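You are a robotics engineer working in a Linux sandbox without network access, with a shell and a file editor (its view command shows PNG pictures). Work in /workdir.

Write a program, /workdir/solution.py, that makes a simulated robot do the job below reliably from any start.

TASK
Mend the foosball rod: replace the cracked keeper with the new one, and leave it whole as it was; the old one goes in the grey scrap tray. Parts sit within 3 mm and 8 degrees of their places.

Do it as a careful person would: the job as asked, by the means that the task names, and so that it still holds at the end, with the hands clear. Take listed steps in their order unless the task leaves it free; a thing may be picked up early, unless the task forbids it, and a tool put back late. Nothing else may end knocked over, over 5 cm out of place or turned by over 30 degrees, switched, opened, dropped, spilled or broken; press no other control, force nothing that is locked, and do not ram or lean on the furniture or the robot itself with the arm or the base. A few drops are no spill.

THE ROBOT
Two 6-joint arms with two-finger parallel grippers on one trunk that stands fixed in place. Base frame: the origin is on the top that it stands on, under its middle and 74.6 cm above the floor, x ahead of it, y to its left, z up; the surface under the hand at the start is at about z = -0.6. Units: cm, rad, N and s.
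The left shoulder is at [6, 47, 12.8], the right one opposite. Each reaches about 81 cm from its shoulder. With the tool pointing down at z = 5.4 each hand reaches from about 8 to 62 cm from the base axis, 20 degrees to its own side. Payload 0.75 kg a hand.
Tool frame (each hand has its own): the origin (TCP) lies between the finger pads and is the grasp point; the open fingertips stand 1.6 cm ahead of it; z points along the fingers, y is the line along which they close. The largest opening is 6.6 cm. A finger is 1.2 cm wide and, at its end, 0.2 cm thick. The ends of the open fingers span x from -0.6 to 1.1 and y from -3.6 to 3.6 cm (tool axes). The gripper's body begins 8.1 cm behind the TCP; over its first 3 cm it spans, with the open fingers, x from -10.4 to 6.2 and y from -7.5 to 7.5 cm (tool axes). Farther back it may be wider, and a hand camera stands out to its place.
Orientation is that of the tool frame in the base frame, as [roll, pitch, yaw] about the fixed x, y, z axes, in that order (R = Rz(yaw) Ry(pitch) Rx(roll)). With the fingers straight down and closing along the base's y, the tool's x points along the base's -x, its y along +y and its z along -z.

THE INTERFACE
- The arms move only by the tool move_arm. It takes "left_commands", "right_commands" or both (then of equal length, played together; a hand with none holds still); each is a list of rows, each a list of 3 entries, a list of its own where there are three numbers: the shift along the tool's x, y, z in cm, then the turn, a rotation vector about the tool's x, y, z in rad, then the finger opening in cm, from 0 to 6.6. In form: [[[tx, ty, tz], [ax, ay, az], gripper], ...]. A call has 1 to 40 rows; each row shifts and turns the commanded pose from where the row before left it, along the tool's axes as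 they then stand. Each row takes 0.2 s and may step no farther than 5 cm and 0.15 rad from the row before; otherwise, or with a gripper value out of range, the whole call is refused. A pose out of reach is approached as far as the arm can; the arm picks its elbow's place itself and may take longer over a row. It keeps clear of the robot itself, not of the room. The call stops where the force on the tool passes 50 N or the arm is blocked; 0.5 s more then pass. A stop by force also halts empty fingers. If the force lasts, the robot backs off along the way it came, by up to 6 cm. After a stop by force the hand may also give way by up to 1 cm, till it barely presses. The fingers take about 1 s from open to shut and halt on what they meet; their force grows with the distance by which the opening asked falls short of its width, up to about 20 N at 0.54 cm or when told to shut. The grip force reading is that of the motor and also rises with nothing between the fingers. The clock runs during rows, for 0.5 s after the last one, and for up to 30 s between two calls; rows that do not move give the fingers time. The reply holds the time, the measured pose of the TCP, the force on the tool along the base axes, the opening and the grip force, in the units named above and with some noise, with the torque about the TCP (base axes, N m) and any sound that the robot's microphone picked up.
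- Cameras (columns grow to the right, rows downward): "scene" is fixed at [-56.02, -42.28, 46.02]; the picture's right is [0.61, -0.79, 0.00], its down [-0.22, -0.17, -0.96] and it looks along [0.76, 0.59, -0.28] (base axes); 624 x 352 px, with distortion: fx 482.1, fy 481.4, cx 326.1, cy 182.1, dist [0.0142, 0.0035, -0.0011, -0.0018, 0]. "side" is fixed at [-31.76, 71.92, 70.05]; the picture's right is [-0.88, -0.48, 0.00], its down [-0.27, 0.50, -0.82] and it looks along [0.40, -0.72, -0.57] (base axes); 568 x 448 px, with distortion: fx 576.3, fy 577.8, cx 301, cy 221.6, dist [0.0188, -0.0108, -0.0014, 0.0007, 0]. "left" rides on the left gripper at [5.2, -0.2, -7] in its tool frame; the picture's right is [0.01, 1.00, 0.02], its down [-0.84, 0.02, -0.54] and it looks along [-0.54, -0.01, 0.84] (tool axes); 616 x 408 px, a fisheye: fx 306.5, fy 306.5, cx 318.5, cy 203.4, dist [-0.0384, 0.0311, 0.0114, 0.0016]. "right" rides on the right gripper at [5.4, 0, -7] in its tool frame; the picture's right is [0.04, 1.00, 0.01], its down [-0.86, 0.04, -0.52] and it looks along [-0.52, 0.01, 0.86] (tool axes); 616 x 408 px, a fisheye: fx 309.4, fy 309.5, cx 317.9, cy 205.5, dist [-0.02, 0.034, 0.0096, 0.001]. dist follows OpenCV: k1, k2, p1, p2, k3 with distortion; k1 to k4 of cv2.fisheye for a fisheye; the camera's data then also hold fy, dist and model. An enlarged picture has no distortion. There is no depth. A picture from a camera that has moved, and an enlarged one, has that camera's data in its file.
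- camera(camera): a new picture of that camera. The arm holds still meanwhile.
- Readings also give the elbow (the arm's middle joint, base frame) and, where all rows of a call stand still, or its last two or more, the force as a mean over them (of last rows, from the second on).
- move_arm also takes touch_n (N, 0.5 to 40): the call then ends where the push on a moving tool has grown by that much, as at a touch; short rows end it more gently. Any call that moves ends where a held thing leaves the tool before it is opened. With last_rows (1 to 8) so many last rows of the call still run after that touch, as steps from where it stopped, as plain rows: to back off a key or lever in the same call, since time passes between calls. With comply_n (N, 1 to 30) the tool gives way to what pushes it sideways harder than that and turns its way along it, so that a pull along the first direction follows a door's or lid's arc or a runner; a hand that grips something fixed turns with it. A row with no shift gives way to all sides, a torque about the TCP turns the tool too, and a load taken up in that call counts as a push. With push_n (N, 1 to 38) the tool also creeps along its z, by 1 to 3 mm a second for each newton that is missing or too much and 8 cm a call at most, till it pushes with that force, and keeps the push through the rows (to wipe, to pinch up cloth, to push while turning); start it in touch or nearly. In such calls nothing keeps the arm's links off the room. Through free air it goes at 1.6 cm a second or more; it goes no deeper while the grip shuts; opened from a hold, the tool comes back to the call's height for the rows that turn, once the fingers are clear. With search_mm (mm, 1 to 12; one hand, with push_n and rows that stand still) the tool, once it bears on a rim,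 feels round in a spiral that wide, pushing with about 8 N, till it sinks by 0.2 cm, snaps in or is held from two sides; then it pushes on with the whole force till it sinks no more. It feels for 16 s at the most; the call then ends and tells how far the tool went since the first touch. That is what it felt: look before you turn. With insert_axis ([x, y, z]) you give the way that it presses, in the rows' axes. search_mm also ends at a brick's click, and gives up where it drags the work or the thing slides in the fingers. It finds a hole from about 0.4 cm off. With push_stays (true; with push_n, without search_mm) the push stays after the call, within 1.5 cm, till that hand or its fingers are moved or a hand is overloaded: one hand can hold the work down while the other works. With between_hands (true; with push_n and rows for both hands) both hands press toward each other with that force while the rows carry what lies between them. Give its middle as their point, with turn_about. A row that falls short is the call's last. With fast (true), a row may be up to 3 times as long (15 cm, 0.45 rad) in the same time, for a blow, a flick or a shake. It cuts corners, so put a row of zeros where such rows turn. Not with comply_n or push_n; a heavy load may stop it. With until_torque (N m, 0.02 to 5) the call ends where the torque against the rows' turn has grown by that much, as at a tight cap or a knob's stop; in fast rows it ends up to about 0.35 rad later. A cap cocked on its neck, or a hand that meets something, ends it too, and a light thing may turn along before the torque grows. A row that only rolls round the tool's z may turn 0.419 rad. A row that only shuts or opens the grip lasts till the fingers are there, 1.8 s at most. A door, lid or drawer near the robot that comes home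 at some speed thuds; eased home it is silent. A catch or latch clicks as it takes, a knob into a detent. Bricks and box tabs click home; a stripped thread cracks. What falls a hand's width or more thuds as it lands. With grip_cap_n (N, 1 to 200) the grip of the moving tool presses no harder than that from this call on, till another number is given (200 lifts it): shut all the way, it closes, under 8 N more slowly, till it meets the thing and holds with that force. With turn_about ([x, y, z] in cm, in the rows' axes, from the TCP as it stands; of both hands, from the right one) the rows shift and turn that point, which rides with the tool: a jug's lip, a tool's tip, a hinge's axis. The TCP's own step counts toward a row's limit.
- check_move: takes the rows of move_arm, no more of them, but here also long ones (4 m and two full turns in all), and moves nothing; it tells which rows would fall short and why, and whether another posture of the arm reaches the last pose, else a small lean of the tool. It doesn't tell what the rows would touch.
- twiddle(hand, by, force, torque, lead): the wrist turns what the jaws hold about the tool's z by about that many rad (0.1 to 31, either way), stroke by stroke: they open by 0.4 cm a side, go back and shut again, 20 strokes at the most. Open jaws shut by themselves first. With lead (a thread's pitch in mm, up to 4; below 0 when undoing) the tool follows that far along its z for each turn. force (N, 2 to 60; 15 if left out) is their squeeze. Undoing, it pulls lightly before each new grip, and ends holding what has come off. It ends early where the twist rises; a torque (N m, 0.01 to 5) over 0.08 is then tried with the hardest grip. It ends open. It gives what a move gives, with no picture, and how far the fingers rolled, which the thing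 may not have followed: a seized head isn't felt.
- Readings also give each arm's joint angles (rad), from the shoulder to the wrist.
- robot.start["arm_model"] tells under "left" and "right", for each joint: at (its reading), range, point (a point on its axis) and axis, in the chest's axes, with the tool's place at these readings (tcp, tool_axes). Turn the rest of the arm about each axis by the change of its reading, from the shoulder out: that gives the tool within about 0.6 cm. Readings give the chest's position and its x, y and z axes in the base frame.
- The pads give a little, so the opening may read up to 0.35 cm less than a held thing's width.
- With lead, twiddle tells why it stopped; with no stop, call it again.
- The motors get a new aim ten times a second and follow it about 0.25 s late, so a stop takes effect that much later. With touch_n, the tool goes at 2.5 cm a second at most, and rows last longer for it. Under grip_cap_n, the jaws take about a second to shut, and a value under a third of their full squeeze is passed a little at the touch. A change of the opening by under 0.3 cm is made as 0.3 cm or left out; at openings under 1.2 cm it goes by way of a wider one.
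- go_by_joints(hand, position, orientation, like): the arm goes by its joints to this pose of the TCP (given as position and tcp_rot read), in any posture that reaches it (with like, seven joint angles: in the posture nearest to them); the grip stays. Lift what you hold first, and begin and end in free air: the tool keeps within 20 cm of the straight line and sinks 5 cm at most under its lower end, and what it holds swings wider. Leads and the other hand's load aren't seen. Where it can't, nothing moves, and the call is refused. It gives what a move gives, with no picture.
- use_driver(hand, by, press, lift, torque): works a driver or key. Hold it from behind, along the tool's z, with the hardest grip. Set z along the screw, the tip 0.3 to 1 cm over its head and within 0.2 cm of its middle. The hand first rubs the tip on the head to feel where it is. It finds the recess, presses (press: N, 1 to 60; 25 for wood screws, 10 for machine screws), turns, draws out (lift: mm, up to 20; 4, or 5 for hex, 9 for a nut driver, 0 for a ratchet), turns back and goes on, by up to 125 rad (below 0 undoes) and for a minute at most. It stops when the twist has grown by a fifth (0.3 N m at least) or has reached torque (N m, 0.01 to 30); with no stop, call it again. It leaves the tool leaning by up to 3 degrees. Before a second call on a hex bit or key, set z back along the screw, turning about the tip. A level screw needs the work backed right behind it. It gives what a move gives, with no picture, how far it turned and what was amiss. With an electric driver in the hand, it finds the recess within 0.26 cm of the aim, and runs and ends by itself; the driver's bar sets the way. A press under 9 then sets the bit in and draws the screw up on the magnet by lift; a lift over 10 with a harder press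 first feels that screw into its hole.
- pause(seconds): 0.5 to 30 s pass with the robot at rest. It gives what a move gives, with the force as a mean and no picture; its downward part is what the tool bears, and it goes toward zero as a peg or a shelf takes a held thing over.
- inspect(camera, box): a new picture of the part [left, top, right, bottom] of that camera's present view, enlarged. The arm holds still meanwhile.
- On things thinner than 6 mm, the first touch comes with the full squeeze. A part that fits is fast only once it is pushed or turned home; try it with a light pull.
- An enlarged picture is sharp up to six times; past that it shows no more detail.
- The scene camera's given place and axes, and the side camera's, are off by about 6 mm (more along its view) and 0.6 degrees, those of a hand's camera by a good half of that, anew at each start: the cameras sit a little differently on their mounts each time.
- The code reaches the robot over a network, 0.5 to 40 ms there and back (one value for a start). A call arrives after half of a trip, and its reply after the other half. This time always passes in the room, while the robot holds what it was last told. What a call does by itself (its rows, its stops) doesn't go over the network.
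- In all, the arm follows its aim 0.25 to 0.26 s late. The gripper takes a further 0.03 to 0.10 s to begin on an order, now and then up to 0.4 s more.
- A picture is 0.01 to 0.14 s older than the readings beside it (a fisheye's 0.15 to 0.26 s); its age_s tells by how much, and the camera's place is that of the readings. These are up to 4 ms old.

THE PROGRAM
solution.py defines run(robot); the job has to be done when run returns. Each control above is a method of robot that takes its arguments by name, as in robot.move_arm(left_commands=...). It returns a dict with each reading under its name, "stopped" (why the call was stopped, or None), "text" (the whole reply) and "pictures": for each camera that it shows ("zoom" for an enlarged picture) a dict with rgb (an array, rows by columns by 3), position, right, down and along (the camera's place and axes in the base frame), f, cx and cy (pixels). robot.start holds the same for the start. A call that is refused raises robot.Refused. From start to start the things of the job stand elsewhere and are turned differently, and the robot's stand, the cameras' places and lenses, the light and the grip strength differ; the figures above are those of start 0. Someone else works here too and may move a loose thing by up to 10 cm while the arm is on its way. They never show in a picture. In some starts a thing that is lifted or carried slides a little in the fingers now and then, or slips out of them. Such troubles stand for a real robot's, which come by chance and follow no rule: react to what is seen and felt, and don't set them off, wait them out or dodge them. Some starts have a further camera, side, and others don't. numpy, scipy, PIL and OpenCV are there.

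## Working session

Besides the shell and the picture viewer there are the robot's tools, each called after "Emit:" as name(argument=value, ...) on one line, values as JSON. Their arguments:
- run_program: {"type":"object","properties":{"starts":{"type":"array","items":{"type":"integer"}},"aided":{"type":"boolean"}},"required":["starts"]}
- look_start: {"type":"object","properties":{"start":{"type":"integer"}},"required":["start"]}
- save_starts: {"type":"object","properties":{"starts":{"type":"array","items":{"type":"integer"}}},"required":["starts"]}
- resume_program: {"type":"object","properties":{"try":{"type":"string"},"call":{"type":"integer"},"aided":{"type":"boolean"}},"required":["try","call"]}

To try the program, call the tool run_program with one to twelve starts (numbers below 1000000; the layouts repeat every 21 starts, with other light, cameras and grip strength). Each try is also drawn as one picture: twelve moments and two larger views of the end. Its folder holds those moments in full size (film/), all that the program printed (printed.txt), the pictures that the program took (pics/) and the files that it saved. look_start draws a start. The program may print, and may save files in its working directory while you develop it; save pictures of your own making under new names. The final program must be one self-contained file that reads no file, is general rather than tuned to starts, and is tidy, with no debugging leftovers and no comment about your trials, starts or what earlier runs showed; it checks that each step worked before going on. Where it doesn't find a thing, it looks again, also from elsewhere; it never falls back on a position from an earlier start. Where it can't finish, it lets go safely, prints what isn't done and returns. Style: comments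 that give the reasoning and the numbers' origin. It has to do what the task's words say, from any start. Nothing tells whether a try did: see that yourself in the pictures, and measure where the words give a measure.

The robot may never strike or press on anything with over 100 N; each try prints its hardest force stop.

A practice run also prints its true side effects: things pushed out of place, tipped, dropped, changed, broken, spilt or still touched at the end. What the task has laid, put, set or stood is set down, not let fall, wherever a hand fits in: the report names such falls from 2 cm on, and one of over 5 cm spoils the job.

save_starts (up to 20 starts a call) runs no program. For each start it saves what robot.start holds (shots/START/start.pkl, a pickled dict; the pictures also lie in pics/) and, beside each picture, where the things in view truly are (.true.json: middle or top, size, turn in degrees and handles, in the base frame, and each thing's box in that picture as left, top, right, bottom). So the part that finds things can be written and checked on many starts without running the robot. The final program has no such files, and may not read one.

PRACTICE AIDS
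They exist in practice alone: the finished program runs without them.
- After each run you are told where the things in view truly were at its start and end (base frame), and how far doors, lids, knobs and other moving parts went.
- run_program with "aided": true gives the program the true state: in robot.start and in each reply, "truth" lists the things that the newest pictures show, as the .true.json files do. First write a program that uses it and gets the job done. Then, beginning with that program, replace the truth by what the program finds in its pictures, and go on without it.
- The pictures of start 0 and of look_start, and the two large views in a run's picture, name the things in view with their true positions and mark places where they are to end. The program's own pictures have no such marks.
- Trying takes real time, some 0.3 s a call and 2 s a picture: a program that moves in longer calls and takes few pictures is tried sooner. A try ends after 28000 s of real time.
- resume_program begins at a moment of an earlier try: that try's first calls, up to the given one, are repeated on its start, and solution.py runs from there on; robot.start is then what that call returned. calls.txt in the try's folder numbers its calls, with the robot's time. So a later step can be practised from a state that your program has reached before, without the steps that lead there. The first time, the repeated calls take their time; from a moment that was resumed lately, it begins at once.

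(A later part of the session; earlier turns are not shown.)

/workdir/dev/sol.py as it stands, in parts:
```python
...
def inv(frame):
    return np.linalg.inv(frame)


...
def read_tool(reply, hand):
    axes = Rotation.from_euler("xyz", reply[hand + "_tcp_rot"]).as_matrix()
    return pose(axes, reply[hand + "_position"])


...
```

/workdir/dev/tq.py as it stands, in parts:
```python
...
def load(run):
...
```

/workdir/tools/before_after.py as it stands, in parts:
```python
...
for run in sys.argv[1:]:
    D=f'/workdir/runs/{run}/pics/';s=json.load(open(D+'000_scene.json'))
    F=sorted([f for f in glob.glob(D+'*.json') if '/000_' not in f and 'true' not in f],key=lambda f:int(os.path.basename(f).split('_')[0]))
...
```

View /workdir/pics/last4.png

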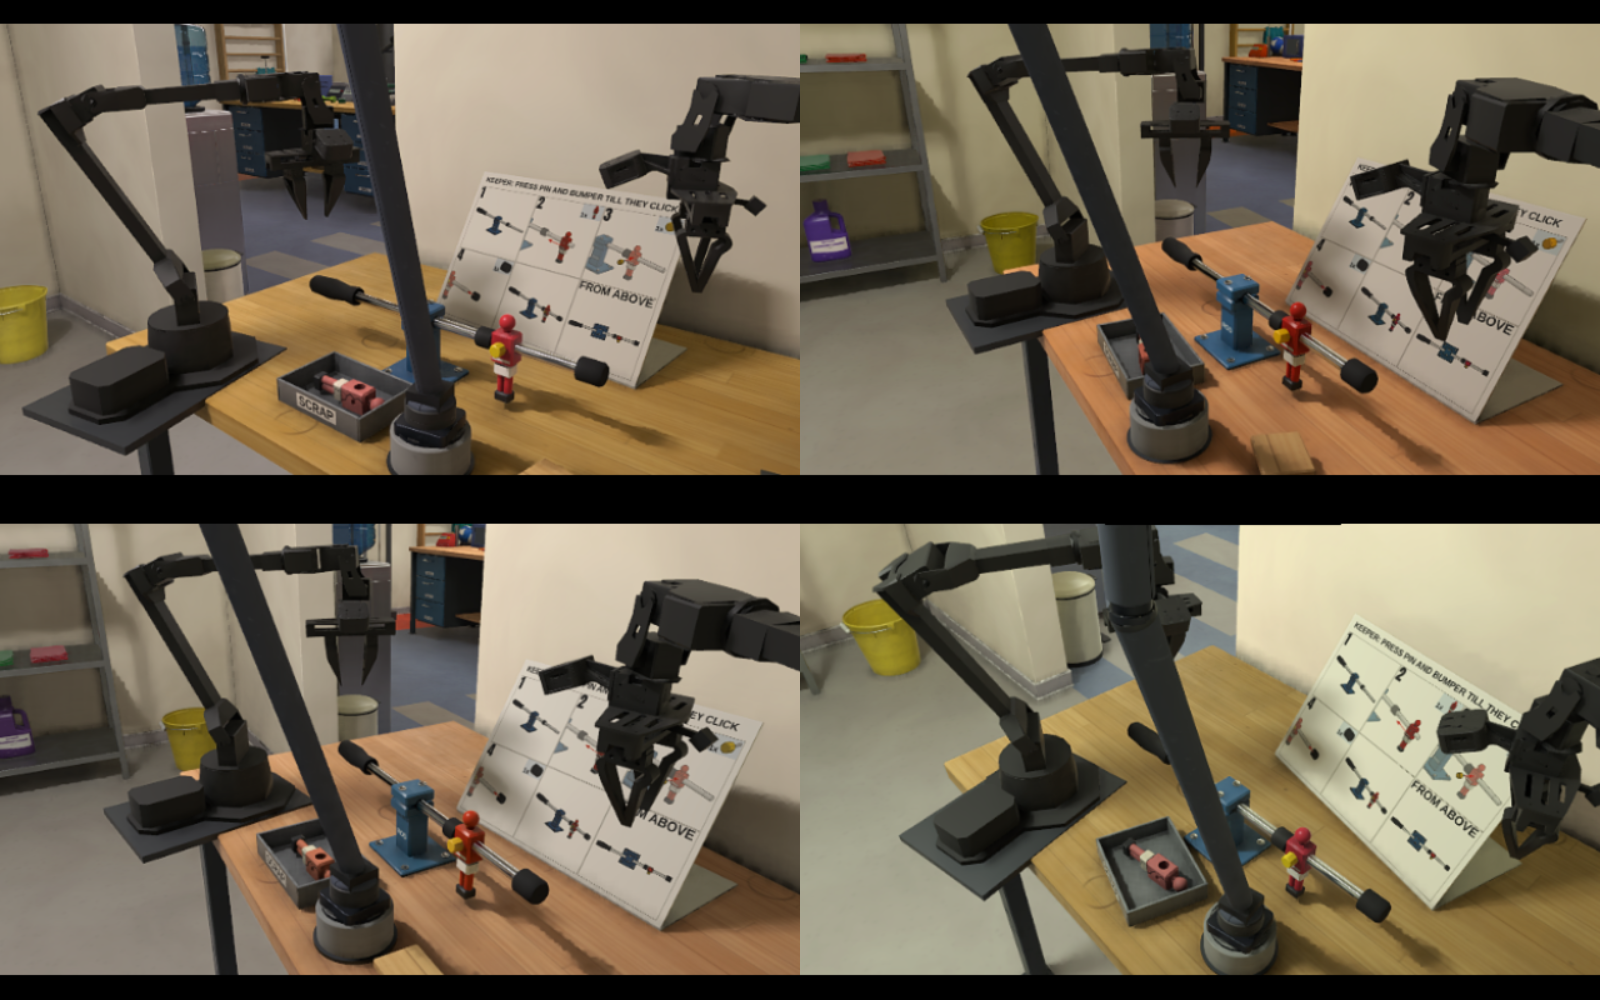

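View /workdir/runs/055_start409/film.png

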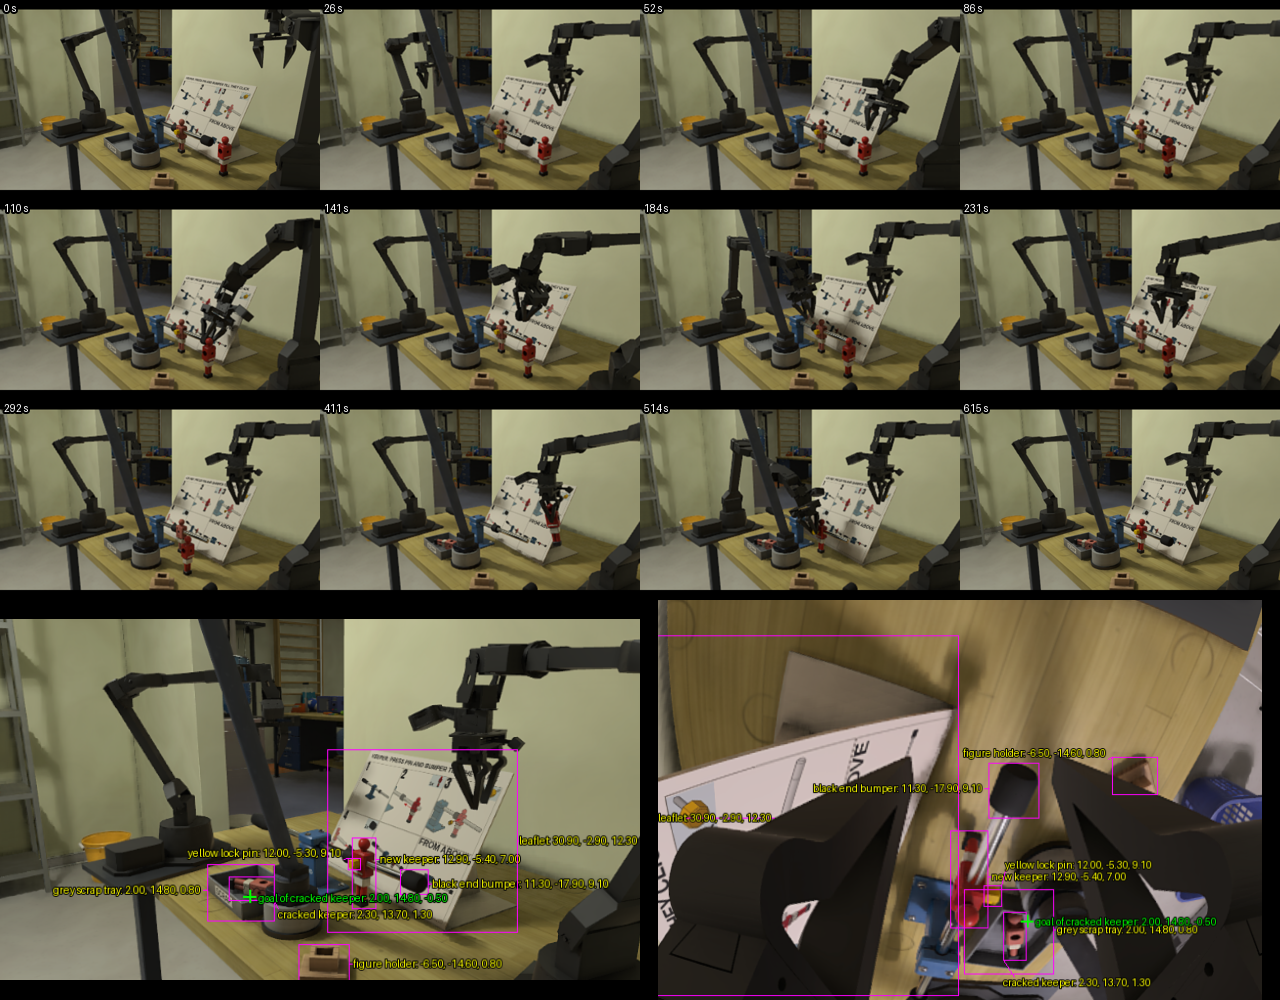

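```bash
cd /workdir && cat > /tmp/all21.py <<'E'
import sys,glob,json,os,cv2,numpy as np
tiles=[]
runs=sorted(glob.glob('/workdir/runs/054_*')+glob.glob('/workdir/runs/055_*'))
for run in runs:
    D=run+'/pics/';s=json.load(open(D+'000_scene.json'))
    F=sorted([f for f in glob.glob(D+'*.json') if '/000_' not in f and 'true' not in f],key=lambda f:int(os.path.basename(f).split('_')[0]))
    P=[(f,j) for f in F if np.allclose((j:=json.load(open(f)))['position'],s['position'],atol=.02)]
    def M(j): return np.array([[j['f'],0,j['cx']],[0,j['f'],j['cy']],[0,0,1]])@np.array([j['right'],j['down'],j['along']])
    k=0
    while F.index(P[k+1][0])==F.index(P[k][0])+1: k+=1
    f0,j0=P[k];a=cv2.imread(f0[:-5]+'.png');b=np.zeros_like(a)
    for f,j in sorted([p for p in P if F.index(p[0])>=len(F)-19],key=lambda p:p[1]['f']):
        im=cv2.imread(f[:-5]+'.png');H=M(j0)@np.linalg.inv(M(j))
        m=cv2.warpPerspective(np.ones(im.shape[:2],np.float32),H,a.shape[1::-1])>.999;b[m]=cv2.warpPerspective(im,H,a.shape[1::-1])[m]
    t=np.hstack([a[30:330,130:290],b[30:330,130:290]]).copy()
    cv2.putText(t,run[-3:],(4,20),0,.7,(0,255,0),2);tiles.append(t)
while len(tiles)%6: tiles.append(np.zeros_like(tiles[0]))
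cv2.imwrite('/workdir/pics/all21.png',np.vstack([np.hstack(tiles[i:i+6]) for i in range(0,len(tiles),6)]))
E
OMP_NUM_THREADS=1 python3 /tmp/all21.py
```

```text
(no output)
```

View /workdir/pics/all21.png

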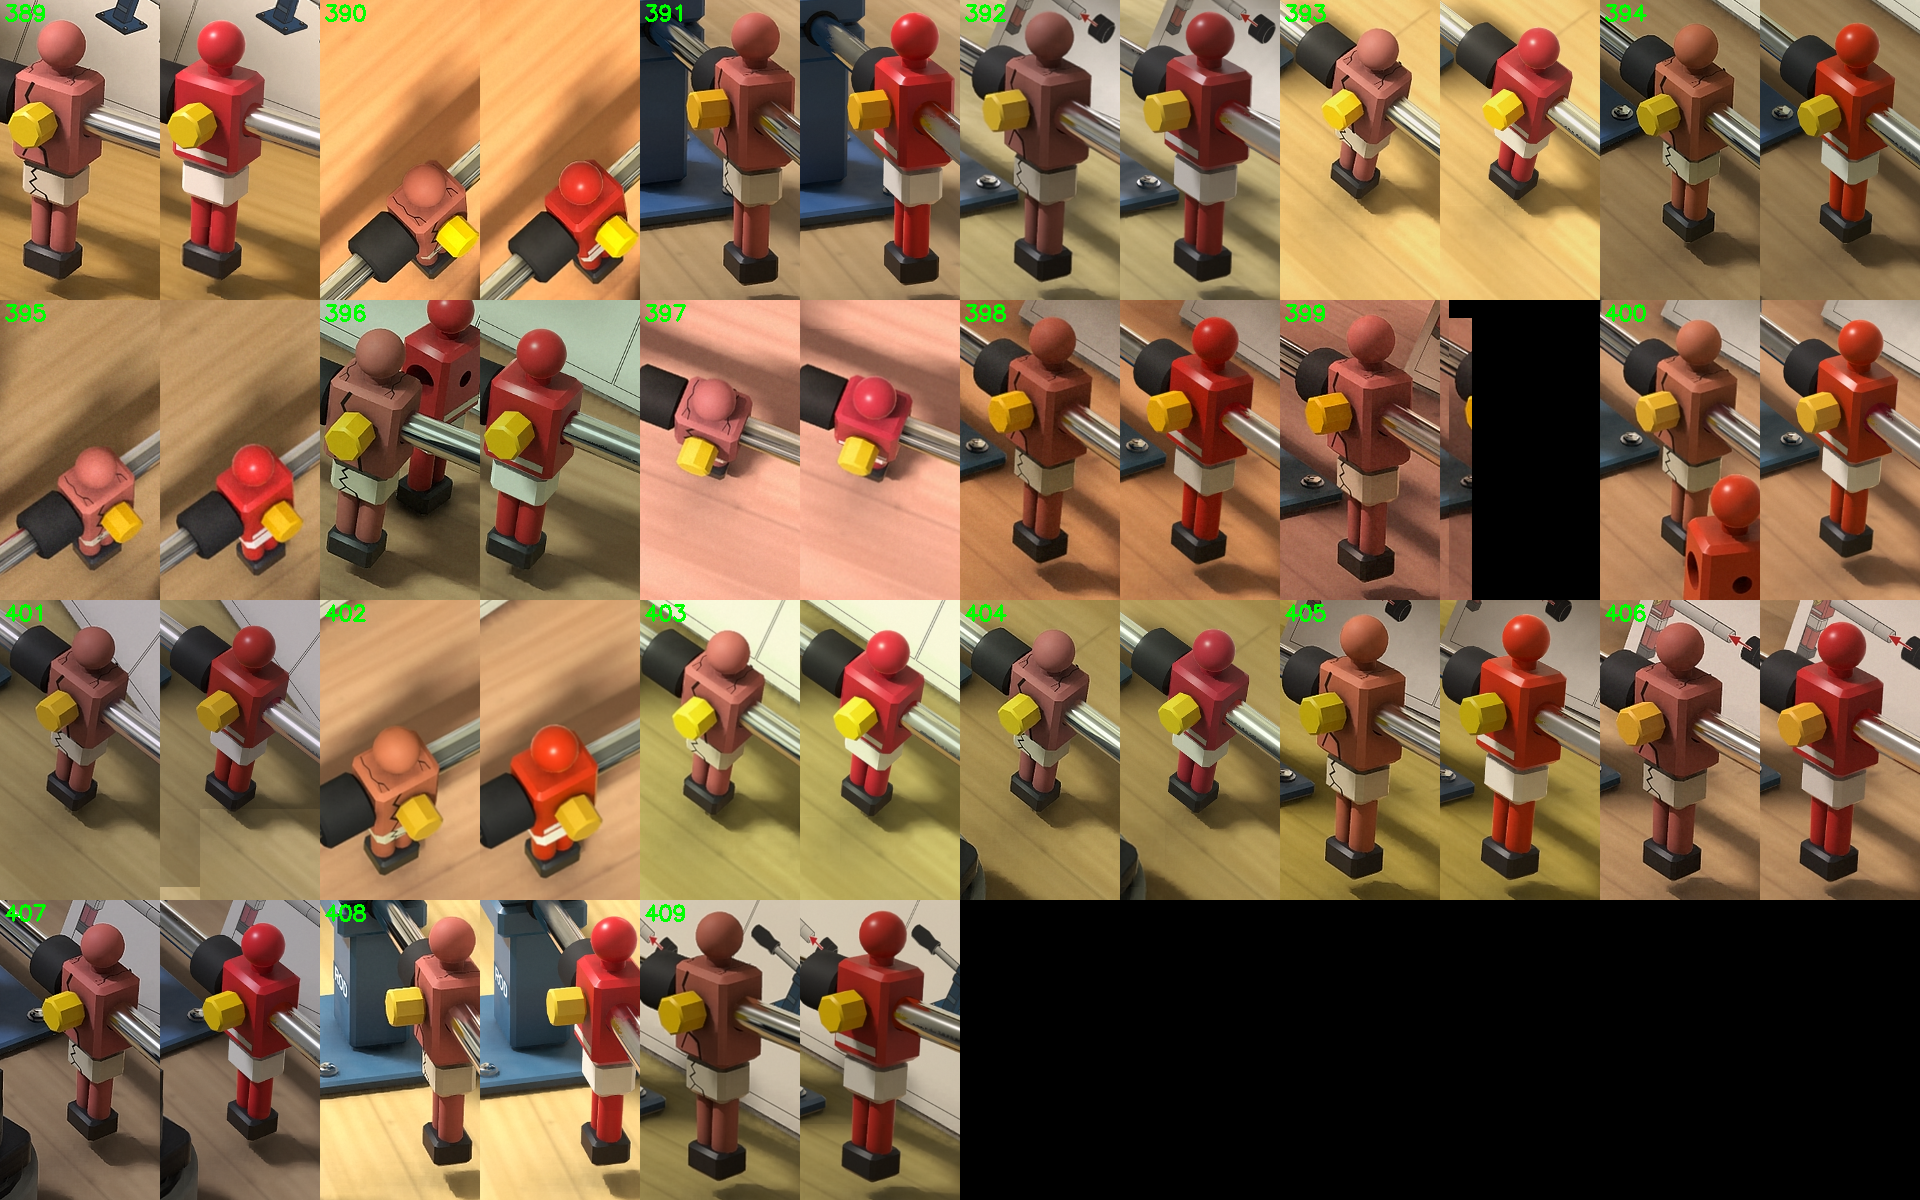

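View /workdir/runs/054_start398/film.png

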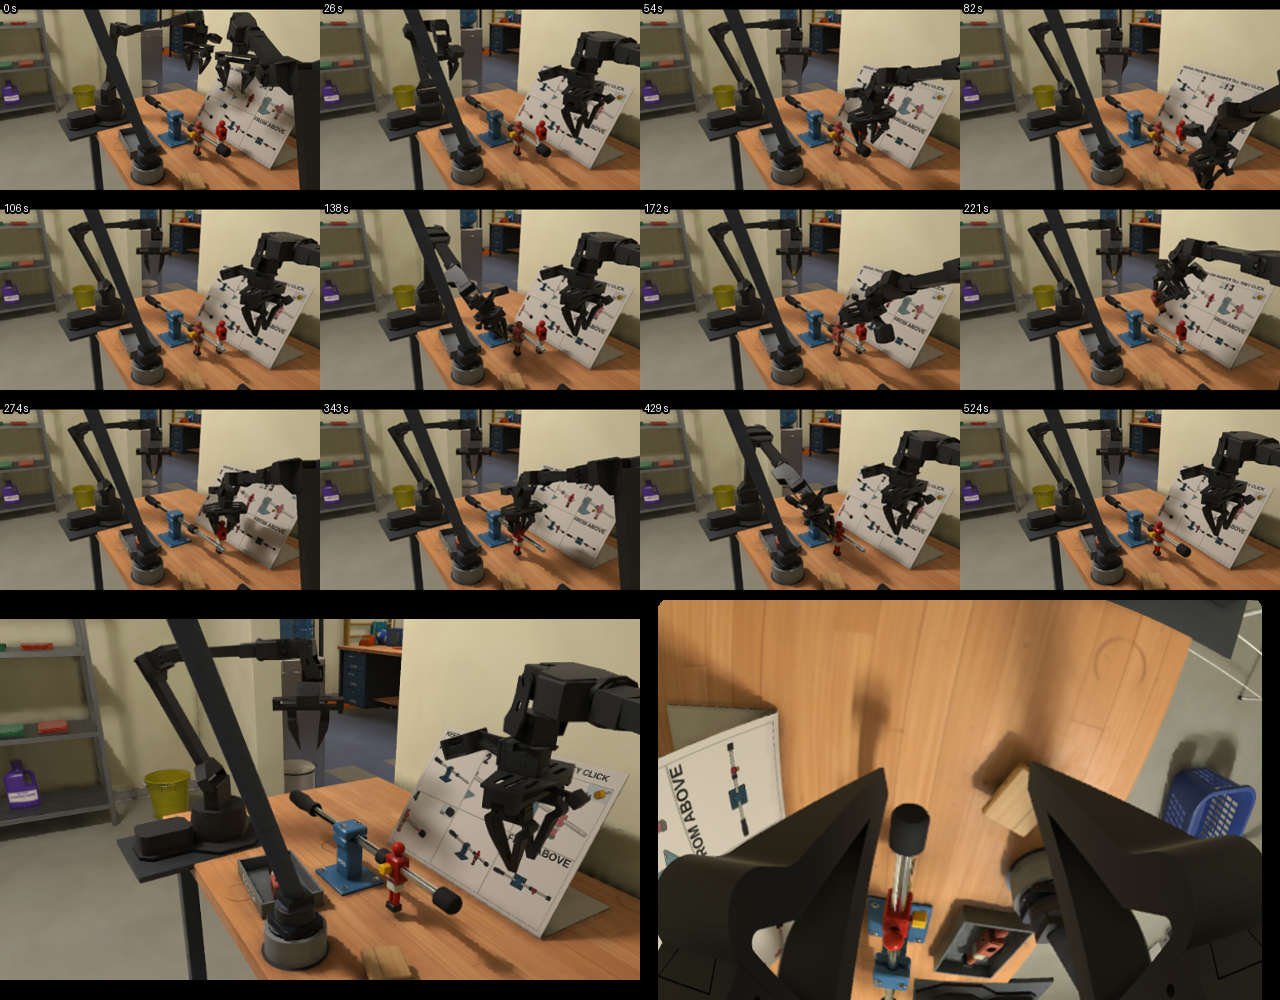

